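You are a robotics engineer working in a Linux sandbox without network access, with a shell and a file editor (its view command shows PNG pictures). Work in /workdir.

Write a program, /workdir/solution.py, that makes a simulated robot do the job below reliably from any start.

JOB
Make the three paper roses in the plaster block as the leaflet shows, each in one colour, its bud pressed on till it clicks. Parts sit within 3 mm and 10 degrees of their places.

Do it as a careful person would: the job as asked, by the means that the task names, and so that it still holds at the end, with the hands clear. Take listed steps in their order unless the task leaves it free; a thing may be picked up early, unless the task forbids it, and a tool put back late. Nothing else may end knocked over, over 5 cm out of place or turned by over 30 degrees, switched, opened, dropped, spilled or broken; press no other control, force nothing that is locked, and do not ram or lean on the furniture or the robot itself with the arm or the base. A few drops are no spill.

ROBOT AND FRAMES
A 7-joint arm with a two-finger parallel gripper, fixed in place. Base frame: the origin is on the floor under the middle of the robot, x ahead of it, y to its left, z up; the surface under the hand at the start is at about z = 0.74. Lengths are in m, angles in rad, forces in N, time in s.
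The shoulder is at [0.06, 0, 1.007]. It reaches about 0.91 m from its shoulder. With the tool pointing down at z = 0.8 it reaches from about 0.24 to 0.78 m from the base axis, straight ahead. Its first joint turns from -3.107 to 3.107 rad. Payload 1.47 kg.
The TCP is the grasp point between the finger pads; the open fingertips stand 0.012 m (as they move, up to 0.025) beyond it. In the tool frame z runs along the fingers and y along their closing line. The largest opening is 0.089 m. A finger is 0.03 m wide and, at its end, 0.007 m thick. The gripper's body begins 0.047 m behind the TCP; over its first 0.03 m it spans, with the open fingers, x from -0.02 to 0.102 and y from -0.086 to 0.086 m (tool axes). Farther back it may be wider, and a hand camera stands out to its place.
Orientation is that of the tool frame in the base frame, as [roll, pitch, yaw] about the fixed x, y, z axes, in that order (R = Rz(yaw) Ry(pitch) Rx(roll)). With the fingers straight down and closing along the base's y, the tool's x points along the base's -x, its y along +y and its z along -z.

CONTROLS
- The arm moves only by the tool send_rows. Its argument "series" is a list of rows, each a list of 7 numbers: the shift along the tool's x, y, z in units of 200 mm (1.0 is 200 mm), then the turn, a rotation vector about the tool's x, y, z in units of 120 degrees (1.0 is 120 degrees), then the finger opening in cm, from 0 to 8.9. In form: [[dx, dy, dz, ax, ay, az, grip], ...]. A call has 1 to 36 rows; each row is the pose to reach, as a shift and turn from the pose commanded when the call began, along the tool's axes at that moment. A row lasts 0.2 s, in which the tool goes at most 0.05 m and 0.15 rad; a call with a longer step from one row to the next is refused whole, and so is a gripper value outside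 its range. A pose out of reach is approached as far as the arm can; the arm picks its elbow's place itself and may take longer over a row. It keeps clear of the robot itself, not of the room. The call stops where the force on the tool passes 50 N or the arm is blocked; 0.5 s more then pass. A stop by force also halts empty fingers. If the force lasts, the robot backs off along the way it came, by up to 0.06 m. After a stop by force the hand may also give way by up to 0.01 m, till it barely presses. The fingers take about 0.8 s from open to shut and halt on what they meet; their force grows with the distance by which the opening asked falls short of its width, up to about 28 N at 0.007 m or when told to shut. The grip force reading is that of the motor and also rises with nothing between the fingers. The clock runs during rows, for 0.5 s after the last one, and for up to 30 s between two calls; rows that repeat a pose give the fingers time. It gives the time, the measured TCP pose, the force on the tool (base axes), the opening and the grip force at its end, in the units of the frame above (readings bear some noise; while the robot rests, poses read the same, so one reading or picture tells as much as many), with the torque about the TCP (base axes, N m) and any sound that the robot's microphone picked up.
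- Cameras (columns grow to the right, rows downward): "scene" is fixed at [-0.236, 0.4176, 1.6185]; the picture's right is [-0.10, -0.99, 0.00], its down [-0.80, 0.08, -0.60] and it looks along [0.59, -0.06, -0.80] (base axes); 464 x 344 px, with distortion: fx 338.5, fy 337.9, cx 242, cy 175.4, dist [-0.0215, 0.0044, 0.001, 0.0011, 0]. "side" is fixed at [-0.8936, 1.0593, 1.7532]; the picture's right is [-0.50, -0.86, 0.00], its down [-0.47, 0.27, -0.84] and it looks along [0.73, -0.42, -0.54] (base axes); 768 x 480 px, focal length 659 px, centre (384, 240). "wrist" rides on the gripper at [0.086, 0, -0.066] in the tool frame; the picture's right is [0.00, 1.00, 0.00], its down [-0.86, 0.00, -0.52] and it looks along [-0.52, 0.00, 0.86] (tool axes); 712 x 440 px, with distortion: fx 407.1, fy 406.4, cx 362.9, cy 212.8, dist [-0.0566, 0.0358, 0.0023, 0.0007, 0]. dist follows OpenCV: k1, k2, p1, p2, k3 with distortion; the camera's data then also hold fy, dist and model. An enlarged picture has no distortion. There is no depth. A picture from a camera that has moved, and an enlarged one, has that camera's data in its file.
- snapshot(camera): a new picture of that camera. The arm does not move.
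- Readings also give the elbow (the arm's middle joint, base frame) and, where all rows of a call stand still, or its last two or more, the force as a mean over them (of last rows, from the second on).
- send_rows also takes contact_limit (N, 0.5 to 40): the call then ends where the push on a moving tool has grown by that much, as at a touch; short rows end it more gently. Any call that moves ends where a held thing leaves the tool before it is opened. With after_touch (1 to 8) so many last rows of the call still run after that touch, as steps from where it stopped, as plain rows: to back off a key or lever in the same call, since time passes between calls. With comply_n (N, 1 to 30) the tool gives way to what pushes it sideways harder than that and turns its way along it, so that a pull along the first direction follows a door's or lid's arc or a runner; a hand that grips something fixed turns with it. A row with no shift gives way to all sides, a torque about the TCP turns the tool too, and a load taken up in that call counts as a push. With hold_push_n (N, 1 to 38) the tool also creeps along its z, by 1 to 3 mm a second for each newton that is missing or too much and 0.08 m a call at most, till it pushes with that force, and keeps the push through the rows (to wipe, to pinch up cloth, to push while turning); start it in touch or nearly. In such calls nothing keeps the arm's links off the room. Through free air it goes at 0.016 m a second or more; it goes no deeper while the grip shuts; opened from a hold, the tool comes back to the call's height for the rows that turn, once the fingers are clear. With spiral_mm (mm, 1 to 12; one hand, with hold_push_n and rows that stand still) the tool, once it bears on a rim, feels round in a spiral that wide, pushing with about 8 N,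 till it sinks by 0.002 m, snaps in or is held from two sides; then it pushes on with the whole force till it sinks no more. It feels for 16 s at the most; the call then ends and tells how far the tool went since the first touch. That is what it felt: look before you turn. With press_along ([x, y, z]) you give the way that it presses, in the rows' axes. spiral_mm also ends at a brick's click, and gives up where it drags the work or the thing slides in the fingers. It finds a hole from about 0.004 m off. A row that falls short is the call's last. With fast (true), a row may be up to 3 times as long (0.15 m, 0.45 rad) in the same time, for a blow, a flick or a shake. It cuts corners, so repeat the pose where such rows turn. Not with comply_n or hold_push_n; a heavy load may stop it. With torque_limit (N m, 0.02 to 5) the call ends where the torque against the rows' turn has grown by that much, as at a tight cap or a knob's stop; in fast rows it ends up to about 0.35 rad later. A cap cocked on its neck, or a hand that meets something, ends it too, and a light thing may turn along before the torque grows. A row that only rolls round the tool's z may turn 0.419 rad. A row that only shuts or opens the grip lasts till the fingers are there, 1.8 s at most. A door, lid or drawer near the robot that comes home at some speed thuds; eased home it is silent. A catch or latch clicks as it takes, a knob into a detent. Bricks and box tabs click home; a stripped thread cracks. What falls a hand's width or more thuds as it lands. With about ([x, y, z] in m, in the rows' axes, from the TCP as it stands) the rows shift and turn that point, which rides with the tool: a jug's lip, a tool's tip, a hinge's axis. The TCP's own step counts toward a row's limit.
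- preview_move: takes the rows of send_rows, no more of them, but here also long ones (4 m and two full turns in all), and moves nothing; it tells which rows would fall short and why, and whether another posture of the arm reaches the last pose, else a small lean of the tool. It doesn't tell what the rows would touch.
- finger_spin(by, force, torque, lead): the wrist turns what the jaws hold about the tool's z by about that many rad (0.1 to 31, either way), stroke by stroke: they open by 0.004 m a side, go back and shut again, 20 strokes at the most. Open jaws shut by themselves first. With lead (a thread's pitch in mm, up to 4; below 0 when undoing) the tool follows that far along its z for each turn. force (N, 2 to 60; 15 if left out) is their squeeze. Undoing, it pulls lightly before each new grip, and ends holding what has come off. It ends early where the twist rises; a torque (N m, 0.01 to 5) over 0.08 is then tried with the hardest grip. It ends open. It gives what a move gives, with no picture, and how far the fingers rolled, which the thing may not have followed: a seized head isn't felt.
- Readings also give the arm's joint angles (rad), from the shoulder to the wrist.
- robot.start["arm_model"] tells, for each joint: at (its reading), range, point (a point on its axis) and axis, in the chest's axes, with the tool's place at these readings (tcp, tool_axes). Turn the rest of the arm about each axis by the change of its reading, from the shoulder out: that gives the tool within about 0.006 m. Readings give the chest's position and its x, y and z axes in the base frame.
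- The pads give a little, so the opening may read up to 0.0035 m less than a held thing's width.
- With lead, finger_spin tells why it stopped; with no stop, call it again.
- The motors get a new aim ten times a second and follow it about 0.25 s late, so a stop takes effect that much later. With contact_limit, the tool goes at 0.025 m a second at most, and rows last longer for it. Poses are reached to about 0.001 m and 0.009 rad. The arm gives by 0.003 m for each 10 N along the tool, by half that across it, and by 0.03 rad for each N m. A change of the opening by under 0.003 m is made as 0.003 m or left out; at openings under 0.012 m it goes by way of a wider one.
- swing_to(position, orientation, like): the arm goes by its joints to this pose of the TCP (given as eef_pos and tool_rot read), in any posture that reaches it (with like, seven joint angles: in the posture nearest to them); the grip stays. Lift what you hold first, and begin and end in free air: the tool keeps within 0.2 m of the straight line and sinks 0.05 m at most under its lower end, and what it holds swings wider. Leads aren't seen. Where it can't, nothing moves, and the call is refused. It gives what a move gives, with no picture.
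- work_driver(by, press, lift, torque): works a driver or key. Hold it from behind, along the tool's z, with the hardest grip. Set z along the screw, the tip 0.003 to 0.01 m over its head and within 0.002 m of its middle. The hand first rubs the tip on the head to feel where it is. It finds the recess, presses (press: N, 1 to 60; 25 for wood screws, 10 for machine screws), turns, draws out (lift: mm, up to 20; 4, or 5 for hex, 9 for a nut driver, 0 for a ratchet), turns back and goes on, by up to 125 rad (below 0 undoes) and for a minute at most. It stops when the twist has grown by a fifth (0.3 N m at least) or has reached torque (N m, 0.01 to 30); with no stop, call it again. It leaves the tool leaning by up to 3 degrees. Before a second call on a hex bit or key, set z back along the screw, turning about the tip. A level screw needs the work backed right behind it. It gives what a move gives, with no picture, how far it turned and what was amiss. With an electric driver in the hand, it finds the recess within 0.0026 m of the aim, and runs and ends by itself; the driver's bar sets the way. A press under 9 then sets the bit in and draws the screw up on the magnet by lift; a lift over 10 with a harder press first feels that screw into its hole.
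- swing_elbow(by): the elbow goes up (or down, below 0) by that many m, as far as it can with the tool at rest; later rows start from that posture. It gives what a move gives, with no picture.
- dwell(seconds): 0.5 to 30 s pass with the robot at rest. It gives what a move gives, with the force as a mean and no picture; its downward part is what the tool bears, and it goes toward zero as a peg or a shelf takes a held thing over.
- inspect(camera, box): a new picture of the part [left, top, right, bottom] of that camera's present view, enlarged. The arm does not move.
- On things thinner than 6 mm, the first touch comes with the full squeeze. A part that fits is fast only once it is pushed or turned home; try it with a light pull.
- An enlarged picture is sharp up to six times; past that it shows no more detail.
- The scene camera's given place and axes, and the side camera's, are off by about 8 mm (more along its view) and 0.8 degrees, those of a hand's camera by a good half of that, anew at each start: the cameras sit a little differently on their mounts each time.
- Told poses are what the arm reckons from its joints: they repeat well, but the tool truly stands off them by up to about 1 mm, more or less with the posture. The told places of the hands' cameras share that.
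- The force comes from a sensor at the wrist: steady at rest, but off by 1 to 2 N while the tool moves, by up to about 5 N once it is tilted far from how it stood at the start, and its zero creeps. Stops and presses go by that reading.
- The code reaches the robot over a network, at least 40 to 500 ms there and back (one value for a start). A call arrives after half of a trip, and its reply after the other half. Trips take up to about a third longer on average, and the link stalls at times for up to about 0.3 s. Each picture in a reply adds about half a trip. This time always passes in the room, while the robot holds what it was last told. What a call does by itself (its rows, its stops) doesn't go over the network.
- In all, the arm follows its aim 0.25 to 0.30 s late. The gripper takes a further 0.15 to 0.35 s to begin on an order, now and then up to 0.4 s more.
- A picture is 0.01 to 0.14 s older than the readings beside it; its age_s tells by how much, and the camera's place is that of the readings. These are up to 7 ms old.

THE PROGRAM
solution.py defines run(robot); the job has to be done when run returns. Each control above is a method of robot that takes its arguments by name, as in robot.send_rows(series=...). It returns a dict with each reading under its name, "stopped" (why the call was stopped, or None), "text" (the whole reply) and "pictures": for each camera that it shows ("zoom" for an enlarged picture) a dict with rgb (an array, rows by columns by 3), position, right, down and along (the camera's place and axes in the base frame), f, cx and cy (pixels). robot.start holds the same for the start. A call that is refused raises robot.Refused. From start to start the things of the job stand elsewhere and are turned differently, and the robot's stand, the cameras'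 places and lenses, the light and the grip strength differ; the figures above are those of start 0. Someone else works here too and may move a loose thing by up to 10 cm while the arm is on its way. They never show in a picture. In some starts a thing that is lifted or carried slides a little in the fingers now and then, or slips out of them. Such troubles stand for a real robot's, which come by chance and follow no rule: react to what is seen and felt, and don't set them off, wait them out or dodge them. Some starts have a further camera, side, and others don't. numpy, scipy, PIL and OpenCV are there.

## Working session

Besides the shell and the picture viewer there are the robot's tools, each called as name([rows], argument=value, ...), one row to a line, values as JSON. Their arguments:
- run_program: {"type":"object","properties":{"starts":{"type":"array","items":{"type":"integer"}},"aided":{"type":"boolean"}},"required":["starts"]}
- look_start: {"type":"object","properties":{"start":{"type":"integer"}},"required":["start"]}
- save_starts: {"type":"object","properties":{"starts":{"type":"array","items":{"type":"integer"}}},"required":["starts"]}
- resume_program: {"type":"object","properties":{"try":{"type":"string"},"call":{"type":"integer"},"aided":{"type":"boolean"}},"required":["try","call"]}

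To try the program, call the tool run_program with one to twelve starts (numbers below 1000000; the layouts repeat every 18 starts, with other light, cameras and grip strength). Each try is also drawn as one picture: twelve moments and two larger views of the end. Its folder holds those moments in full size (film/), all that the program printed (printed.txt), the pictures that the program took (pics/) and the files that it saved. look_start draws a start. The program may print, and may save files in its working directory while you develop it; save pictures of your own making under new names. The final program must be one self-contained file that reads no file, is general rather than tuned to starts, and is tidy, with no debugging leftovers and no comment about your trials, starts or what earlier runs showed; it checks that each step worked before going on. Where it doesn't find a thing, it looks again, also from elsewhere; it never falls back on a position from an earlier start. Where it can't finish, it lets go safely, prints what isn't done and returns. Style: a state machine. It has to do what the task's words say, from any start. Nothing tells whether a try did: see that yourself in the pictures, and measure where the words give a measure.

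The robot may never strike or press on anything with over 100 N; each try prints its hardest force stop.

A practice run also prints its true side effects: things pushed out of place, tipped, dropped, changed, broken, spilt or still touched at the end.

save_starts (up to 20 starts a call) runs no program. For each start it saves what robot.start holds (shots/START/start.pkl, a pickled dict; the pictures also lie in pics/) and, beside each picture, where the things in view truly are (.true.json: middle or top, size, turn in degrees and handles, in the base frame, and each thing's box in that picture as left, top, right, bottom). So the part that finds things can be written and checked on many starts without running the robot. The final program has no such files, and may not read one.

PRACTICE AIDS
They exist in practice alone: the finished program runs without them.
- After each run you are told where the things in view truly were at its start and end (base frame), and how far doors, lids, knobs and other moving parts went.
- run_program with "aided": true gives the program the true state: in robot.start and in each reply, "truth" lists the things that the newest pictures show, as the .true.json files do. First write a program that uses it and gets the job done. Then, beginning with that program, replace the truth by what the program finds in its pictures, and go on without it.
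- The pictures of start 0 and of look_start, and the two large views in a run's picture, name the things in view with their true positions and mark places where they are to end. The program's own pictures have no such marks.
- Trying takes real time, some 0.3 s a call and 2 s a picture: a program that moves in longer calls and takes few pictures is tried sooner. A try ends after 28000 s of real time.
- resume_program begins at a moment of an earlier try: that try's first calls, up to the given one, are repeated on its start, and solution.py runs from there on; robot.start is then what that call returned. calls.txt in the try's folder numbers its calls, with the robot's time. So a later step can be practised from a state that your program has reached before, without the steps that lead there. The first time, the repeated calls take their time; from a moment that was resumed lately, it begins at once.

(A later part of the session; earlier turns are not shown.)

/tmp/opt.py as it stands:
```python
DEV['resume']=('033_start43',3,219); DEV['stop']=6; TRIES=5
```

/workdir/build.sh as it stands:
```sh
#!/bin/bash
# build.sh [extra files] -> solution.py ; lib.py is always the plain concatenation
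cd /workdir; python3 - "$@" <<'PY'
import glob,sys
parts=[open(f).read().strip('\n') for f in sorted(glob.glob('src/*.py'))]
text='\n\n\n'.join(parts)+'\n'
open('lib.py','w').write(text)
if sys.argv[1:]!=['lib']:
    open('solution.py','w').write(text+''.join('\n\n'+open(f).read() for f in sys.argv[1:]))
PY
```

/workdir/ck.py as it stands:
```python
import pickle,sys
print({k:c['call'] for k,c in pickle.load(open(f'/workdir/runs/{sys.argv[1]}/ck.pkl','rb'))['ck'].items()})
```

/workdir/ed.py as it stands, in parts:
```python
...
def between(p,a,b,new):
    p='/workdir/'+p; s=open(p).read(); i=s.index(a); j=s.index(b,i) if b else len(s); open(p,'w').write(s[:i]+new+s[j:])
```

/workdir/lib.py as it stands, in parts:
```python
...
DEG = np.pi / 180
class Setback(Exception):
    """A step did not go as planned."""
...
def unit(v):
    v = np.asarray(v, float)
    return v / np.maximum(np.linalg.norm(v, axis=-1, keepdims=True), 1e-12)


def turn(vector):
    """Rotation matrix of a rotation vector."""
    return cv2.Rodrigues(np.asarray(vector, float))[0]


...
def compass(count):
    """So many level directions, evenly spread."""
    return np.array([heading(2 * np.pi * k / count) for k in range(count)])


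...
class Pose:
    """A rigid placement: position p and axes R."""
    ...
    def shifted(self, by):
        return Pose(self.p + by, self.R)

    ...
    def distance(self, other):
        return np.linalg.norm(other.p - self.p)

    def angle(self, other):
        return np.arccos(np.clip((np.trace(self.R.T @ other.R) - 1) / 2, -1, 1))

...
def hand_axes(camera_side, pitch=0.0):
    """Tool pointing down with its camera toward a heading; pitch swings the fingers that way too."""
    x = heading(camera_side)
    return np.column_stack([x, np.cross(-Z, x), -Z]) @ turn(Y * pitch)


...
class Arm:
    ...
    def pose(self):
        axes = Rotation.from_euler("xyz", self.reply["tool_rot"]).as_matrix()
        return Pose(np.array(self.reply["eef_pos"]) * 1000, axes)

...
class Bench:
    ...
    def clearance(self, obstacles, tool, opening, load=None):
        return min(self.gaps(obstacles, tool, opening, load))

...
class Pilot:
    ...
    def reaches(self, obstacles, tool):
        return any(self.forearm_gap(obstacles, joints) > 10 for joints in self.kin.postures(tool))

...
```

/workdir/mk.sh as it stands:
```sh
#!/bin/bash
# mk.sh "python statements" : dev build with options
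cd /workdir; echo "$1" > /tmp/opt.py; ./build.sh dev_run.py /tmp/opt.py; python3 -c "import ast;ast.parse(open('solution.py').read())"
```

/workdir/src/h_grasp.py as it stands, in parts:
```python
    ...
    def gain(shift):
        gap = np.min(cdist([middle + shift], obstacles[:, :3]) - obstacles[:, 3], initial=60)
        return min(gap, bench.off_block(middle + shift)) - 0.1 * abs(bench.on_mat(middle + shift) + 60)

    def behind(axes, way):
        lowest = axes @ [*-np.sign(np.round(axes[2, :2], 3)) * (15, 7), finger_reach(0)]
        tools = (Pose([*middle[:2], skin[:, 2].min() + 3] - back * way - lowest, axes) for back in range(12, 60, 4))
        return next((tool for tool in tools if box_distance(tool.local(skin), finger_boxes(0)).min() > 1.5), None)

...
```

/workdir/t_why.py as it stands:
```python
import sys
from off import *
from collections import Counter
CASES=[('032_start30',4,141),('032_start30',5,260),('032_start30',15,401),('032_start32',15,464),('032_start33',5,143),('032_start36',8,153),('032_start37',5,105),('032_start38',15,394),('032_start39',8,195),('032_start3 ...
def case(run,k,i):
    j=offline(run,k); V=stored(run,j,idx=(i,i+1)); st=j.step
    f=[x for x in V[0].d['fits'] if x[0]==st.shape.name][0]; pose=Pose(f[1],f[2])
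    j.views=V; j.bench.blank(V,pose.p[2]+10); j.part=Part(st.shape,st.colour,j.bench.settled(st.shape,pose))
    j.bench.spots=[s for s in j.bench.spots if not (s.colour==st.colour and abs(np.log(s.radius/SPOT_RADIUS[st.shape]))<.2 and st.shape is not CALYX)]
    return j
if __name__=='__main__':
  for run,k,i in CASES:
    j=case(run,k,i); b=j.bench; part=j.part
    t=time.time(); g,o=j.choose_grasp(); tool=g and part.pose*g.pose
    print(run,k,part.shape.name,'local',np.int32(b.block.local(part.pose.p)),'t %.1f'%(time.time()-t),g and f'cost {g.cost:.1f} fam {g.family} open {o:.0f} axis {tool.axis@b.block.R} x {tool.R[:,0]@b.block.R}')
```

```bash
cd /workdir; cat t_shove.py; cat off.py; python3 sm.py 033_start42 | cut -c1-200 | head -60
```

```text
from t_why import *
for run,k,i in CASES+[('033_start42',5,105)]:
    j=case(run,k,i); b=j.bench; part=j.part
    t=time.time(); g,o=j.choose_grasp(); t1=time.time()-t
    t=time.time()
    try:
        tool,shift=shoving(j.pilot,np.r_[b.obstacles(part),b.clutter(j.views,part,False)],part,[]); s=f'axis {tool.axis@b.block.R} x {tool.R[:,0]@b.block.R} shift {shift@b.block.R} tip {(tool(25*Z)-part.pose(part.shape.middle))@b.block.R}'
    except Setback as e: s=str(e)
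    print(run[4:],k,part.shape.name,np.int32(b.block.local(part.pose.p)),round(part.pose.tilt/DEG),'grasp',bool(g),'%.1f %.1f'%(t1,time.time()-t),s)
"""offline job from a checkpoint"""
import os,sys,pickle,numpy as np
os.chdir('/workdir'); os.system('./build.sh lib')
src=open('lib.py').read()+'\n'+open('dev_run.py').read().replace("open('log.txt','w')","open('/tmp/off_log.txt','w')")
exec(compile(src,'off_lib','exec'),globals())
class Still:
    class Refused(Exception): pass
    def __init__(s,start): s.start=start; s.n=0; s.clock=0
def offline(run,k,opening=None):  # steps from k on
    saved=pickle.load(open(f'runs/{run}/ck.pkl','rb')); j=Job(Still(saved['start'])); restore(j,saved['ck'][k]); j.steps=STEPS[k:]
    if opening is not None: j.arm.reply=dict(j.arm.reply,grip_width=opening/1000)
    return j
_S=[None,None]
def stored(run,j,idx=None,state=None):
    out=[]
    if _S[0]!=run: _S[:]=run,pickle.load(open(f'runs/{run}/store.pkl','rb'))['views']
    for i,d in enumerate(_S[1]):
        if (idx is not None and i in idx) or (state and d['state']==state):
            A=d['R']@CAMERA.R
            v=View(j.eye,dict(f=d['f'],cx=d['c'][0],cy=d['c'][1],rgb=cv2.imdecode(d['png'],1),right=A[:,0],down=A[:,1],along=A[:,2]),d['p'],list(d['screens'])); v.d=d; out.append(v)
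    return out
033_42 5 calyx 2 DRAG DRAG DRAG DRAG DRAG DRAG DRAG **FAIL
injected ok 4 failed 0
```

```bash
cd /workdir; python3 sm.py 033_start46 | cut -c1-200 | head -60; python3 sm.py 030 | cut -c1-200 | head -80
```

```text
033_46 5 calyx 2 DRAG DRAG DRAG mk down align:the held thing left the tool; the comman align:the held thing left the tool; the comman down moved noclose noclose **FAIL
injected ok 3 failed 0
injected ok 0 failed 0
```

```bash
cd /workdir; cat t_why.py; grep -n "drag\|SETBACK 5" runs/033_start42/log.txt | head -12;  grep -n "drag\|SETBACK 5" runs/033_start46/log.txt | head -12; grep -n "SETBACK\|INJECTED" runs/033_start42/log.txt | head; grep -n "SETBACK\|INJECTED" runs/033_start46/log.txt | head
```

```text
import sys
from off import *
from collections import Counter
CASES=[('032_start30',4,141),('032_start30',5,260),('032_start30',15,401),('032_start32',15,464),('032_start33',5,143),('032_start36',8,153),('032_start37',5,105),('032_start38',15,394),('032_start39',8,195),('032_start39',16,364),('032_start34',11,331),('032_start31',5,222)]
def case(run,k,i):
    j=offline(run,k); V=stored(run,j,idx=(i,i+1)); st=j.step
    f=[x for x in V[0].d['fits'] if x[0]==st.shape.name][0]; pose=Pose(f[1],f[2])
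    j.views=V; j.bench.blank(V,pose.p[2]+10); j.part=Part(st.shape,st.colour,j.bench.settled(st.shape,pose))
    j.bench.spots=[s for s in j.bench.spots if not (s.colour==st.colour and abs(np.log(s.radius/SPOT_RADIUS[st.shape]))<.2 and st.shape is not CALYX)]
    return j
if __name__=='__main__':
  for run,k,i in CASES:
    j=case(run,k,i); b=j.bench; part=j.part
    t=time.time(); g,o=j.choose_grasp(); tool=g and part.pose*g.pose
    print(run,k,part.shape.name,'local',np.int32(b.block.local(part.pose.p)),'t %.1f'%(time.time()-t),g and f'cost {g.cost:.1f} fam {g.family} open {o:.0f} axis {tool.axis@b.block.R} x {tool.R[:,0]@b.block.R}')
457:5:drag calyx 2 call 326 t 536 real 868
469:SETBACK 5:drag calyx call 337: the part lay out of the fingers' reach
520:5:drag calyx 2 call 379 t 634 real 1011
532:SETBACK 5:drag calyx call 390: the part lay out of the fingers' reach
581:5:drag calyx 2 call 428 t 717 real 1138
593:SETBACK 5:drag calyx call 439: the part lay out of the fingers' reach
643:5:drag calyx 2 call 480 t 806 real 1283
653:SETBACK 5:drag calyx call 489: the part lay out of the fingers' reach
701:5:drag calyx 2 call 528 t 888 real 1421
710:SETBACK 5:drag calyx call 536: the part lay out of the fingers' reach
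759:5:drag calyx 2 call 574 t 964 real 1565
768:SETBACK 5:drag calyx call 582: the part lay out of the fingers' reach
674:5:drag calyx 2 call 501 t 864 real 1251
686:SETBACK 5:drag calyx call 512: the part lay out of the fingers' reach
737:5:drag calyx 2 call 552 t 959 real 1397
749:SETBACK 5:drag calyx call 563: the part lay out of the fingers' reach
801:5:drag calyx 2 call 604 t 1052 real 1547
812:SETBACK 5:drag calyx call 614: the part lay out of the fingers' reach
952:SETBACK 5:align calyx call 727: the held thing left the tool; the commanded pose is now the measured one
953:SETBACK 5:align calyx call 727: the held thing left the tool; the commanded pose is now the measured one
1018:SETBACK 5:grasp calyx call 779: the part is no longer where it was
1080:SETBACK 5:grasp calyx call 829: the fingers did not close on the part
1143:SETBACK 5:grasp calyx call 880: the fingers did not close on the part
246:INJECTED 3 calyx at [17 -3 23] from mouth
247:SETBACK 3:align calyx call 176: the part has slipped out
248:SETBACK 3:align calyx call 176: the part has slipped out
302:SETBACK 3:verify calyx call 220: the part is not on its place
469:SETBACK 5:drag calyx call 337: the part lay out of the fingers' reach
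532:SETBACK 5:drag calyx call 390: the part lay out of the fingers' reach
593:SETBACK 5:drag calyx call 439: the part lay out of the fingers' reach
653:SETBACK 5:drag calyx call 489: the part lay out of the fingers' reach
710:SETBACK 5:drag calyx call 536: the part lay out of the fingers' reach
768:SETBACK 5:drag calyx call 582: the part lay out of the fingers' reach
325:INJECTED 3 calyx at [ 22 -11  24] from mouth
326:SETBACK 3:align calyx call 241: the part has slipped out
327:SETBACK 3:align calyx call 241: the part has slipped out
384:SETBACK 3:verify calyx call 288: the part is not on its place
499:INJECTED 4 calyx at [-63 198 -21] from mouth
500:SETBACK 4:align calyx call 369: the part has slipped out
686:SETBACK 5:drag calyx call 512: the part lay out of the fingers' reach
749:SETBACK 5:drag calyx call 563: the part lay out of the fingers' reach
812:SETBACK 5:drag calyx call 614: the part lay out of the fingers' reach
952:SETBACK 5:align calyx call 727: the held thing left the tool; the commanded pose is now the measured one
```

```bash
cd /workdir; timeout 500 python3 t_shove.py 2>&1 | cut -c1-220
```

```text
start30 4 calyx [-50  24   0] 0 grasp True 0.8 3.5 axis [-0.52 -0.48 -0.71] x [-0.68  0.73  0.  ] shift [-34.51   5.82   0.  ] tip [31.6  -9.62  2.57]
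start30 5 calyx [-54  52 -48] 9 grasp True 1.6 2.7 axis [-0.15 -0.48 -0.87] x [-0.96  0.29  0.  ] shift [-34.11  -7.83   0.  ] tip [44.93  4.69  0.19]
start30 15 bud [-167  -53  -40] 89 grasp True 1.4 0.4 axis [ 0.19  0.18 -0.97] x [-0.71 -0.66 -0.26] shift [-20.29  28.52   0.  ] tip [22.3  -6.34 -1.31]
start32 15 bud [-129   76  -41] 90 grasp False 2.5 2.6 axis [-0.28 -0.41 -0.87] x [ 0.82 -0.57  0.  ] shift [-26.63 -22.71   0.  ] tip [17.72 12.96 -1.64]
start33 5 calyx [ 87 -21   1] 17 grasp True 0.8 1.6 axis [-0.09  0.7  -0.71] x [0.99 0.13 0.  ] shift [69.37  9.36  0.  ] tip [-40.35  -0.07   0.43]
start36 8 large ring [173 -20 -48] 0 grasp False 2.0 2.1 axis [-0.  0. -1.] x [-0.82 -0.58  0.  ] shift [ 1.3  34.98  0.  ] tip [ -1.93 -51.96  -6.54]
start37 5 calyx [-80 -74 -49] 0 grasp True 0.8 0.6 axis [ 0.4   0.3  -0.87] x [-0.6  0.8 -0. ] shift [-30.51 -17.16   0.  ] tip [32.95 19.48  1.03]
start38 15 bud [  7  57 -42] 90 grasp True 1.7 2.1 axis [ 0.1  -0.49 -0.87] x [-0.98 -0.19 -0.  ] shift [69.86  4.44  0.  ] tip [-30.71  -8.24  -1.7 ]
start39 8 large ring [57  0 14] 145 grasp False 2.3 5.7 the fingers can't get at the part
start39 16 bud [-39  38 -42] 88 grasp True 1.4 2.6 axis [ 0.2  -0.84 -0.5 ] x [ 0.11 -0.49  0.87] shift [69.66  6.89 -0.  ] tip [-18.09  -9.72   7.86]
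start34 11 medium ring [108  60 -49] 0 grasp True 1.1 0.4 axis [-0.07 -0.49 -0.87] x [ 0.13  0.86 -0.5 ] shift [69.99 -1.04 -0.  ] tip [-45.92 -12.46   0.04]
start31 5 calyx [ 54 -56 -40] 180 grasp True 0.0 2.1 axis [-0.12  0.7  -0.71] x [-0.12  0.7   0.71] shift [69.69 -6.54  0.  ] tip [-33.7   13.81   8.99]
start42 5 calyx [-44  -3   9] 180 grasp False 1.6 4.9 axis [ 0.04  0.87 -0.5 ] x [-1.    0.04  0.  ] shift [-33.4   10.45   0.  ] tip [38.34 -7.99  4.48]
```

```bash
cd /workdir; sed -n 440,472p runs/033_start42/log.txt | cut -c1-220; echo; sed -n 655,690p runs/033_start46/log.txt | cut -c1-220; python3 ck.py 033_start46;  python3 ck.py 033_start42
```

```text
   316 send_ 2  p [494.5 -35.9 889.5] w 62.3/0 F [-0.2 -0.4 -0.1]  
   317 send_ 6  p [494.3 -35.8 939.2] w 62.3/0 F [-0.3 -0.2  0.3]  
4:verify calyx 1 call 317 t 527 real 850
   318 send_ 3  p [485.2 -76.9 939. ] w 62.3/0 F [-0.1 -0.3  0.1]  
   319 picture #103
   320 send_ 3  p [536.6 -44.9 938.5] w 62.3/0 F [-0.4 -0.3 -0.2]  
   321 picture #104
   seek calyx #[103, 104] sup 0.84 det 0.75 n 272 [494.69 -36.11 862.68] tilt 0.4 spin 92.6 moved [-0.57 -0.26 -0.56] 0.5deg
5:locate calyx 2 call 321 t 530 real 856
   322 send_ 4  p [ 536.1  -45.2 1021.3] w 62.3/0 F [-0.1 -0.2 -0.1]  
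   323 swing 0  p [ 512.6 -137.3  912.3] w 62.3/0 F [-0.2 -0.4  0.4]   q [-0.67  0.47  0.01  1.74  0.74  1.61 -2.43] want [-0.66  0.48  0.    1.74  0.75  1.61 -2.43] [ 512.26 -137.37  911.82]
   324 picture #105
   325 send_ 5  p [ 402.2 -133.3  911.7] w 62.3/0 F [ 0.  -0.5  0.6]  
   326 picture #106
   recognise calyx #[105, 106] sup 0.82 det 0.81 n 151 [453.91 -18.39 799.24] tilt 179.7 spin -74.9 
5:grasp calyx 2 call 326 t 536 real 866
   choose_grasp (1.4s) None
5:drag calyx 2 call 326 t 536 real 868
   327 send_ 2  p [ 402.3 -133.4  911.8] w 0.0/18 F [ 0.  -0.4  0.4]  
   328 swing 0  p [ 409.1 -118.6  922.4] w 0.0/18 F [-0.4 -0.4  0.3]   q [-0.63  0.17 -0.11  2.12  0.66  1.59 -1.36] want [-0.7   0.17 -0.04  2.12  0.65  1.58 -1.36] [ 408.69 -118.73  922.53]
   329 swing 0  p [ 414.2 -103.8  934.4] w 0.0/18 F [-0.2 -0.6  0.5]   q [-0.55  0.11 -0.15  2.14  0.65  1.56 -0.14] want [-0.62  0.11 -0.08  2.14  0.65  1.56 -0.13] [ 414.58 -103.33  933.85]
   330 swing 0  p [419.5 -89.1 945.9] w 0.0/17 F [-0.3 -0.6  0.7]   q [-0.48  0.05 -0.17  2.16  0.65  1.53  1.09] want [-0.57  0.05 -0.08  2.16  0.64  1.53  1.09] [419.21 -88.7  945.36]
   331 swing 0  p [423.3 -74.5 955.5] w 0.0/18 F [-0.2 -0.6  0.4]   q [-0.44 -0.01 -0.15  2.19  0.63  1.5   2.32] want [-0.59 -0.01 -0.    2.19  0.63  1.49  2.32] [423.28 -73.85 955.15]
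   332 send_ 4  p [447.4 -74.  874.4] w 0.0/18 F [-0.2 -0.2  0.4]  
   333 send_ 5  p [446.8 -42.3 842.7] w 0.0/18 F [-0.2 -0.5  0.6]  
   334 send_ 18 {'contact_limit': 2.5} p [447.7 -42.5 819.5] w 0.0/18 F [-0.5 -0.2  1.4] stopped in row 18: the force on the tool changed by as much as was asked; the commanded pose now lies on the row's line, as far alo
   335 send_ 2 {'contact_limit': 7} p [447.7 -42.5 819.4] w 0.0/18 F [-0.9  0.   3.3]  
   336 send_ 18 {'contact_limit': 10} p [ 420.6 -107.   818.4] w 0.0/18 F [-0.2 -0.2  0.7]  
   337 send_ 5  p [ 420.  -125.1  851.3] w 0.0/18 F [-0.4 -0.5  0.4]  
SETBACK 5:drag calyx call 337: the part lay out of the fingers' reach
5:recover calyx 2 call 337 t 569 real 909
   338 send_ 6  p [ 420.7 -138.3  895.3] w 0.0/18 F [-0.4 -0.4  0.3]  
5:survey calyx 2 call 338 t 571 real 911

   489 send_ 2  p [525.3 109.2 888.8] w 62.4/0 F [ 0.1 -0.1  0. ]  
   490 send_ 6  p [524.9 109.5 939. ] w 62.4/0 F [-0.3 -0.2 -0.6]  
4:verify calyx 1 call 490 t 850 real 1228
   491 send_ 3  p [482.7 113.  938.6] w 62.4/0 F [-0.6 -0.5 -0.4]  
   492 picture #170
   493 send_ 3  p [520.8  66.2 938.8] w 62.4/0 F [-0.2 -0.1 -0.4]  
   494 picture #171
   seek calyx #[170, 171] sup 0.85 det 0.78 n 272 [525.7  109.25 861.84] tilt 0.6 spin 9.0 moved [ 0.58  0.14 -0.41] 0.6deg
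5:locate calyx 2 call 494 t 853 real 1235
   495 send_ 4  p [ 520.4   66.6 1020. ] w 62.4/0 F [-0.3 -0.1 -0.6]  
   496 swing 0  p [528.1 126.8 991.1] w 62.4/0 F [-0.6 -0.2 -0.4]   q [ 0.33  0.13  0.04  1.81 -0.23  1.33  0.37] want [ 0.4   0.13 -0.04  1.81 -0.22  1.33  0.37] [527.89 127.04 991.5 ]
   497 swing 0  p [533.8 193.5 941. ] w 62.4/0 F [-0.4 -0.7 -0.7]   q [ 0.54  0.34  0.04  1.7  -0.46  1.38  1.33] want [ 0.56  0.34  0.02  1.71 -0.45  1.38  1.32] [533.74 193.66 940.56]
   498 swing 0  p [527.7 272.3 893.6] w 62.4/0 F [-0.9 -0.4 -0.8]   q [ 0.82  0.55 -0.03  1.59 -0.66  1.42  2.27] want [ 0.8   0.55 -0.    1.6  -0.67  1.42  2.28] [527.05 272.14 893.68]
   499 picture #172
   500 send_ 5  p [630.7 309.1 893.6] w 62.4/0 F [-0.7 -1.1 -0.9]  
   501 picture #173
   recognise calyx #[172, 173] sup 0.81 det 0.92 n 272 [613.7  199.22 739.38] tilt 4.1 spin 20.2 
5:grasp calyx 2 call 501 t 864 real 1250
   choose_grasp (1.1s) None
5:drag calyx 2 call 501 t 864 real 1251
   502 send_ 2  p [630.5 309.4 893.8] w 0.0/20 F [-0.5 -0.9 -0.7]  
   503 swing 0  p [629.9 286.8 908. ] w 0.0/20 F [-0.1 -0.5 -0.9]   q [ 0.72  0.92 -0.06  0.94 -0.58  1.6   0.89] want [ 0.72  0.92 -0.06  0.94 -0.58  1.6   0.9 ] [629.11 287.02 908.41]
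   504 swing 0  p [626.6 265.8 922.4] w 0.0/20 F [-0.2 -0.4 -0.6]   q [ 0.67  0.86 -0.02  0.98 -0.54  1.62 -0.25] want [ 0.67  0.85 -0.04  0.99 -0.53  1.61 -0.25] [626.46 266.05 922.9 ]
   505 swing 0  p [620.9 246.4 937.4] w 0.0/19 F [-0.3 -0.4 -1.2]   q [ 0.61  0.79  0.    1.03 -0.49  1.63 -1.39] want [ 0.62  0.79 -0.01  1.04 -0.49  1.62 -1.39] [620.99 246.44 937.98]
   506 swing 0  p [614.3 227.9 953.8] w 0.0/19 F [-0.4 -0.2 -0.1]   q [ 0.54  0.71  0.04  1.09 -0.46  1.63 -2.52] want [ 0.57  0.72 -0.    1.09 -0.44  1.63 -2.53] [614.06 227.84 953.65]
   507 send_ 5  p [613.8 227.9 829.9] w 0.0/19 F [-0.1 -0.6 -0.6]  
   508 send_ 4  p [614.1 205.3 791.3] w 0.0/20 F [-0.6 -0.4 -0.6]  
   509 send_ 18 {'contact_limit': 2.5} p [614.2 205.5 768.3] w 0.0/20 F [-0.9 -0.2 -0.2] stopped in row 18: the force on the tool changed by as much as was asked; the commanded pose now lies on the row's line, as far alo
   510 send_ 2 {'contact_limit': 7} p [614.4 205.4 768.2] w 0.0/19 F [-0.9 -0.7  1.4]  
   511 send_ 18 {'contact_limit': 10} p [614.6 275.4 767.4] w 0.0/20 F [-0.4 -0.4 -0.6]  
   512 send_ 5  p [614.3 287.9 804.1] w 0.0/20 F [ 0.  -0.5 -0.7]  
SETBACK 5:drag calyx call 512: the part lay out of the fingers' reach
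5:recover calyx 2 call 512 t 897 real 1292
   513 send_ 6  p [614.2 298.4 850.8] w 0.0/20 F [-0.6 -0.5 -0.5]  
5:survey calyx 2 call 513 t 899 real 1294
   514 send_ 5  p [592.  275.7 953.9] w 0.0/20 F [-0.1 -0.2 -0.3]  
{0: 46, 1: 117, 2: 148, 3: 181, 4: 353, 5: 494, 6: 881, 7: 925, 9: 956, 10: 1033, 12: 1066, 13: 1100, 15: 1216, 16: 1260, 18: 1463, 19: 1502, 21: 1556}
{0: 46, 1: 79, 2: 116, 3: 153, 4: 286, 5: 321, 6: 630, 7: 673, 9: 807, 10: 843, 12: 937, 13: 969, 15: 999, 16: 1056, 18: 1156, 19: 1160, 21: 1189}
```

```bash
cd /workdir; cat ed.py; python3 - <<'E'
from ed import *
between('src/h_grasp.py','    bench, skin, middle, ways = pilot.bench','    raise Setback("the fingers can\'t get at the part")','''    bench, skin, middle, ways = pilot.bench, part.pose(part.shape.skin), part.pose(part.shape.middle), []
    shifts = [(gain(length * way), length * way) for way in compass(16) for length in (70, 35)]
    slants = [0 * Z] + [angle * DEG * axis for angle in (15, 30, 45, 60) for axis in (X, -X, Y, -Y)]
    for side, slant in itertools.product(range(0, 360, 30), slants):
        attitude = Pose(middle, hand_axes(side * DEG) @ turn(slant))
        repeats = sum(old.angle(attitude) < 30 * DEG and old.distance(attitude) < 70 for old in tried)
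        cost = 30 * repeats - attitude.tilt / DEG
        ways += [(cost + 10 * abs(unit(shift) @ attitude.R[:, 0]) - 2 * worth, attitude.R, shift)
                 for worth, shift in shifts]
    for _, axes, shift in sorted(ways, key=lambda way: way[0]):
        tool = behind(axes, unit(shift))
        path = [*np.outer((0, 0.2, 0.5, 1), shift), shift + 40 * Z, -20 * axes[:, 2], -45 * axes[:, 2]]
        if tool and all(bench.clearance(obstacles, tool.shifted(by), 0) > 1 for by in path) and all(
                pilot.reaches(obstacles, tool.shifted(by)) for by in (0 * Z, shift, path[-1])):
            return tool, shift
''')
E
sed -n '/^def shoving/,/^def strain/p' src/h_grasp.py
```

```text
def sub(p,a,b,n=1):
    p='/workdir/'+p; s=open(p).read(); assert s.count(a)>=1,(p,a); open(p,'w').write(s.replace(a,b) if n==0 else s.replace(a,b,n))
def between(p,a,b,new):
    p='/workdir/'+p; s=open(p).read(); i=s.index(a); j=s.index(b,i) if b else len(s); open(p,'w').write(s[:i]+new+s[j:])
def shoving(pilot, obstacles, part, tried):
    """The best way to push a part into the open: the pose with the shut fingertips behind it, and their shift."""
    def gain(shift):
        gap = np.min(cdist([middle + shift], obstacles[:, :3]) - obstacles[:, 3], initial=60)
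        return min(gap, bench.off_block(middle + shift)) - 0.1 * abs(bench.on_mat(middle + shift) + 60)

    def behind(axes, way):
        lowest = axes @ [*-np.sign(np.round(axes[2, :2], 3)) * (15, 7), finger_reach(0)]
        tools = (Pose([*middle[:2], skin[:, 2].min() + 3] - back * way - lowest, axes) for back in range(12, 60, 4))
        return next((tool for tool in tools if box_distance(tool.local(skin), finger_boxes(0)).min() > 1.5), None)

    bench, skin, middle, ways = pilot.bench, part.pose(part.shape.skin), part.pose(part.shape.middle), []
    shifts = [(gain(length * way), length * way) for way in compass(16) for length in (70, 35)]
    slants = [0 * Z] + [angle * DEG * axis for angle in (15, 30, 45, 60) for axis in (X, -X, Y, -Y)]
    for side, slant in itertools.product(range(0, 360, 30), slants):
        attitude = Pose(middle, hand_axes(side * DEG) @ turn(slant))
        repeats = sum(old.angle(attitude) < 30 * DEG and old.distance(attitude) < 70 for old in tried)
        cost = 30 * repeats - attitude.tilt / DEG
        ways += [(cost + 10 * abs(unit(shift) @ attitude.R[:, 0]) - 2 * worth, attitude.R, shift)
                 for worth, shift in shifts]
    for _, axes, shift in sorted(ways, key=lambda way: way[0]):
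        tool = behind(axes, unit(shift))
        path = [*np.outer((0, 0.2, 0.5, 1), shift), shift + 40 * Z, -20 * axes[:, 2], -45 * axes[:, 2]]
        if tool and all(bench.clearance(obstacles, tool.shifted(by), 0) > 1 for by in path) and all(
                pilot.reaches(obstacles, tool.shifted(by)) for by in (0 * Z, shift, path[-1])):
            return tool, shift
    raise Setback("the fingers can't get at the part")


def strain(joints):
```

```bash
cd /workdir; ./mk.sh "DEV['resume']=('033_start46',5); DEV['stop']=6; TRIES=5"; echo ok
```

```text
ok
```

resume_program(try="033_start46", call=494)

```text
start 46: the program ran to its end; ended at 1284 s after 250 calls; force stops 0; side effects: none; picture: runs/042_start46/film.png
truly, at the start (base frame, m): plaster block middle [0.526, 0.109, 0.765], turned -111.0 degrees; rose stem middle [0.524, 0.497, 0.815], turned -89.0 degrees; green calyx middle [0.431, 0.405, 0.763], turned -89.0 degrees; red large petal ring middle [0.433, 0.315, 0.767], turned -89.0 degrees; red medium petal ring middle [0.457, -0.137, 0.759], turned 35.0 degrees; red small petal ring middle [0.284, 0.311, 0.756], turned -168.0 degrees; rose stem middle [0.528, 0.317, 0.815], turned -89.0 degrees; green calyx middle [0.338, 0.313, 0.763], turned -89.0 degrees; cream large petal ring middle [0.402, 0.491, 0.756], turned -122.0 degrees; cream medium petal ring middle [0.312, -0.318, 0.756], turned -114.0 degrees; cream small petal ring middle [0.327, -0.106, 0.756], turned -90.0 degrees; rose stem middle [0.564, -0.141, 0.815], turned -99.0 degrees; green calyx middle [0.535, -0.319, 0.763], turned -99.0 degrees; pink large petal ring middle [0.459, -0.239, 0.756], turned -134.0 degrees; pink medium petal ring middle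 [0.274, 0.39, 0.753], turned 77.0 degrees; pink small petal ring middle [0.386, -0.343, 0.756], turned 40.0 degrees
truly, at the end (base frame, m): plaster block middle [0.525, 0.109, 0.765], turned -111.0 degrees; rose stem middle [0.526, 0.109, 0.824], turned -111.0 degrees; green calyx middle [0.526, 0.109, 0.868], turned -171.0 degrees; red large petal ring middle [0.442, 0.312, 0.767], turned -95.0 degrees; red medium petal ring middle [0.457, -0.137, 0.759], turned 35.0 degrees; red small petal ring middle [0.284, 0.311, 0.756], turned -168.0 degrees; rose stem middle [0.496, 0.035, 0.824], turned -111.0 degrees; green calyx middle [0.496, 0.035, 0.868], turned 9.0 degrees; cream large petal ring middle [0.402, 0.491, 0.756], turned -122.0 degrees; cream medium petal ring middle [0.312, -0.318, 0.756], turned -114.0 degrees; cream small petal ring middle [0.327, -0.106, 0.756], turned -90.0 degrees; rose stem middle [0.554, 0.183, 0.824], turned -111.0 degrees; green calyx middle [0.554, 0.184, 0.868], turned -51.0 degrees; pink large petal ring middle [0.459, -0.239, 0.756], turned -134.0 degrees; pink medium petal ring middle [0.273, 0.391, 0.753], turned 78.0 degrees; pink small petal ring middle [0.386, -0.343, 0.756], turned 40.0 degrees
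SETBACK 5:shove calyx call 509: the part lay out of the fingers' reach
SETBACK 5:align calyx call 617: stopped in row 3: the held thing left the tool; the commanded pose is now the measured one
END left 15 calls 744 pictures 82 t 1284 real 563 cpu 33
```

```bash
cd /workdir; grep -v "send_\|swing\|picture #" runs/042_start46/log.txt | cut -c1-200 | head -70; sed -n '/5:shove/,/5:recover/p' runs/042_start46/log.txt | cut -c1-200
```

```text
5:locate calyx 2 call 494 t 0 real 0
   recognise calyx #[0, 1] sup 0.81 det 0.92 n 272 [613.7  199.17 739.34] tilt 4.2 spin 20.2 
5:grasp calyx 2 call 501 t 864 real 13
   choose_grasp (1.0s) None
5:shove calyx 2 call 501 t 864 real 14
SETBACK 5:shove calyx call 509: the part lay out of the fingers' reach
5:recover calyx 2 call 509 t 887 real 39
5:survey calyx 2 call 510 t 890 real 42
   fit block #[10, 9, 11, 12] sup 0.70 det 0.40 n 444 [525.54 109.05 788.61] tilt 0.0 spin -111.2 moved [ 0.42 -0.11  0.03] 0.0deg
   fit block #[10, 9, 11, 12] sup 0.70 det 0.40 n 444 [525.54 109.05 788.61] tilt 0.0 spin -111.2 moved [-2.46  1.05  0.03] 0.8deg
   stems turned [0, 1, 0]
   spots [(4, 610, 230, 16, ''), (5, 454, -140, 16, ''), (5, 442, 304, 13, ''), (5, 284, 310, 13, ''), (5, 448, 324, 8, ''), (5, 344, -252, 7, ''), (6, 400, 492, 26, ''), (6, 312, -316, 20, ''), (6, 3
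5:locate calyx 2 call 543 t 934 real 111
   recognise calyx #[17, 18] sup 0.91 det 0.96 n 272 [611.33 230.19 738.77] tilt 0.3 spin -2.9 
5:grasp calyx 2 call 549 t 949 real 132
   choose_grasp (0.5s) makeshift cost 3.0 open 65 in part: [ 2.17  2.17 26.39] tilt 170.0 spin -135.0 tool [613.51 232.17 765.37] tilt 170.3 spin -137.7
   fit calyx #[19] sup 0.83 det 0.92 n 136 [610.32 229.84 739.16] tilt 0.5 spin -2.9 moved [-1.02 -0.3   0.19] 0.5deg
5:set_down calyx 2 call 558 t 968 real 150
5:survey calyx 2 call 565 t 985 real 170
   fit block #[28, 27, 29, 30] sup 0.70 det 0.46 n 535 [525.78 109.05 788.63] tilt 0.0 spin -111.2 moved [ 0.66 -0.11  0.05] 0.0deg
   fit block #[28, 27, 29, 30] sup 0.70 det 0.46 n 535 [525.78 109.05 788.63] tilt 0.0 spin -111.2 moved [-2.22 -2.95  0.05] 0.8deg
   stems turned [1, 0, 0]
   spots [(4, 386, 368, 17, ''), (5, 454, -140, 16, ''), (5, 444, 300, 12, ''), (5, 284, 310, 12, ''), (5, 448, 318, 8, ''), (5, 346, -254, 8, ''), (6, 402, 490, 28, ''), (6, 312, -316, 21, ''), (6, 3
5:locate calyx 2 call 598 t 1028 real 230
   recognise calyx #[35, 36] sup 0.91 det 0.95 n 272 [386.21 365.22 744.82] tilt 0.1 spin 14.0 
5:grasp calyx 2 call 603 t 1041 real 247
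   choose_grasp (0.1s) cost 0.0 open 65 in part: [ 0.    0.   25.66] tilt 180.0 spin -150.0 tool [386.16 365.24 770.62] tilt 179.9 spin -32.7
   fit calyx #[37] sup 0.88 det 0.92 n 136 [385.93 364.98 744.86] tilt 0.4 spin 13.9 moved [-0.29 -0.26 -0.11] 0.3deg
   held calyx #[38] sup 0.86 det 0.90 n 128 [385.58 365.38 800.14] tilt 0.9 spin 13.8 moved [ 0.6  -0.03 -0.12] 0.5deg
   measure_held (0.0s) held [-0.27  0.14 25.87] axis [ 0.   -0.01 -1.  ]
5:align calyx 2 call 613 t 1059 real 276
SETBACK 5:align calyx call 617: stopped in row 3: the held thing left the tool; the commanded pose is now the measured one
5:recover calyx 2 call 617 t 1066 real 288
5:set_down calyx 2 call 618 t 1068 real 290
5:survey calyx 2 call 625 t 1085 real 311
   fit block #[48, 47, 49, 46] sup 0.65 det 0.41 n 588 [525.47 109.06 788.63] tilt 0.0 spin -111.2 moved [ 0.35 -0.1   0.05] 0.0deg
   fit block #[48, 47, 49, 46] sup 0.65 det 0.41 n 588 [525.48 109.06 788.63] tilt 0.0 spin -111.2 moved [ 1.48 -2.94  0.05] 0.8deg
   stems turned [-1, 1, 0]
   spots [(4, 592, 60, 16, ''), (5, 456, -140, 16, ''), (5, 444, 304, 12, ''), (5, 284, 310, 12, ''), (5, 450, 324, 8, ''), (5, 348, -254, 7, ''), (6, 402, 492, 28, ''), (6, 312, -318, 21, ''), (6, 32
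5:locate calyx 2 call 659 t 1131 real 373
   recognise calyx #[55, 56] sup 0.91 det 0.90 n 224 [593.12  58.1  748.66] tilt 179.8 spin 1.7 
5:grasp calyx 2 call 665 t 1147 real 390
   choose_grasp (0.0s) makeshift cost 0.0 open 36 in part: [  3.52   6.09 -20.05] tilt 45.0 spin -120.0 tool [595.92  51.72 768.73] tilt 135.2 spin -66.3
   fit calyx #[57] sup 0.90 det 0.83 n 112 [592.83  58.44 748.68] tilt 179.8 spin 27.1 moved [-0.29  0.34  0.02] 0.1deg
5:set_down calyx 2 call 672 t 1163 real 407
5:survey calyx 2 call 680 t 1183 real 434
   fit block #[66, 65, 67, 64] sup 0.65 det 0.43 n 588 [525.66 109.14 788.63] tilt 0.0 spin -111.2 moved [ 0.54 -0.02  0.04] 0.0deg
   fit block #[66, 65, 67, 64] sup 0.65 det 0.43 n 588 [525.65 109.14 788.63] tilt 0.0 spin -111.2 moved [ 1.65 -2.86  0.04] 0.8deg
   stems turned [-1, 1, 0]
   spots [(4, 416, 378, 17, ''), (5, 456, -140, 17, ''), (5, 444, 306, 12, ''), (5, 284, 310, 12, ''), (5, 452, 326, 8, ''), (5, 348, -254, 7, ''), (6, 404, 492, 28, ''), (6, 312, -316, 21, ''), (6, 3
5:locate calyx 2 call 713 t 1228 real 499
   recognise calyx #[73, 74] sup 0.90 det 0.95 n 272 [417.66 377.55 745.03] tilt 0.1 spin 27.7 
5:grasp calyx 2 call 718 t 1240 real 511
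   choose_grasp (0.0s) cost 0.0 open 65 in part: [ 0.    0.   25.66] tilt 180.0 spin -30.0 tool [417.69 377.61 770.68] tilt 179.9 spin -106.2
   fit calyx #[75] sup 0.83 det 0.76 n 136 [417.14 377.19 744.93] tilt 0.4 spin 27.6 moved [-0.53 -0.34 -0.1 ] 0.3deg
   held calyx #[76] sup 0.85 det 0.85 n 128 [417.17 377.09 799.24] tilt 0.3 spin 27.5 moved [ 0.03 -0.3  -0.19] 0.1deg
   measure_held (0.0s) held [ 0.05  0.01 26.36] axis [ 0. -0. -1.]
5:align calyx 2 call 726 t 1254 real 526
   seek stem #[77, 78] sup 0.65 det 0.84 n 635 [496.75  34.27 754.33] tilt 0.2 spin -111.2 moved [ 0.38 -0.4   0.74] 0.2deg
   bring (0.0s) err [-0.21 -0.34 -0.59] part err [-0.21 -0.31 -0.59] at [496.24  34.28 912.74] seat [496.45  34.59 862.32] cost 0.8 x [-0.16  0.99  0.  ] z [-0.  0. -1.]
   held calyx #[79] sup 0.85 det 0.92 n 128 [496.34  34.15 912.61] tilt 0.2 spin 68.9 moved [ 0.08 -0.11 -0.13] 0.2deg
   measure_held (0.0s) held [-0.04  0.05 26.49] axis [ 0.01 -0.   -1.  ]
   seek spike #[77, 78, 79] sup 0.88 det 0.00 n 144 [496.58  34.54 754.26] tilt 0.1 spin -111.2 moved [-0.07  0.02 -0.07] 0.1deg
5:insert calyx 2 call 734 t 1266 real 543
   bring (0.0s) err [-0.08 -0.31  0.05] part err [-0.08 -0.32  0.05] at [496.29  34.29 896.31] seat [496.37  34.61 862.26] cost 0.8 x [-0.16  0.99  0.01] z [-0.  0. -1.]
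5:release calyx 2 call 738 t 1276 real 552
5:verify calyx 2 call 740 t 1280 real 557
   seek calyx #[80, 81] sup 0.86 det 0.80 n 272 [495.88  34.76 861.62] tilt 0.6 spin 69.0 moved [-0.3   0.2  -0.64] 0.6deg
END left 15 calls 744 pictures 82 t 1284 real 563 cpu 33
5:shove calyx 2 call 501 t 864 real 14
   502 send_ 2  p [630.7 309.2 893.6] w 0.0/20 F [-0.4 -0.7 -0.7]  
   503 swing 0  p [625.5 265.8 906.1] w 0.0/20 F [-0.3 -0.7 -0.2]   q [ 0.69  0.9  -0.06  0.96 -0.54  1.63  0.99] want [ 0.69  0.9  -0.05  0.96 -0.54  1.63  0.99] [625.2  266.19 906.3 ]
   504 swing 0  p [615.8 227.7 921.1] w 0.0/20 F [-0.2 -0.1 -0.6]   q [ 0.6   0.83 -0.03  1.   -0.47  1.68 -0.07] want [ 0.61  0.83 -0.04  1.01 -0.46  1.68 -0.07] [615.4  227.6  920.85]
   505 swing 0  p [601.4 192.9 937.3] w 0.0/20 F [-0.4 -0.1  0. ]   q [ 0.5   0.76  0.03  1.06 -0.41  1.74 -1.11] want [ 0.52  0.76 -0.01  1.06 -0.38  1.73 -1.12] [601.63 193.34 936.69]
   506 swing 0  p [584.9 162.8 953.3] w 0.0/19 F [ 0.  -0.6  0. ]   q [ 0.43  0.68  0.02  1.12 -0.31  1.78 -2.17] want [ 0.44  0.68 -0.    1.12 -0.3   1.77 -2.18] [584.76 163.   953.65]
   507 send_ 6  p [615.8 194.  805.1] w 0.0/20 F [-0.1 -0.4 -0.4]  
   508 send_ 15 {'contact_limit': 4} p [605.5 174.7 767. ] w 0.0/19 F [ 0.4 -0.7 -0.5]  
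   509 send_ 9 {'contact_limit': 6} p [618.4 207.6 766.8] w 0.0/20 F [ 0.7 -1.   0.6]  
SETBACK 5:shove calyx call 509: the part lay out of the fingers' reach
5:recover calyx 2 call 509 t 887 real 39
```

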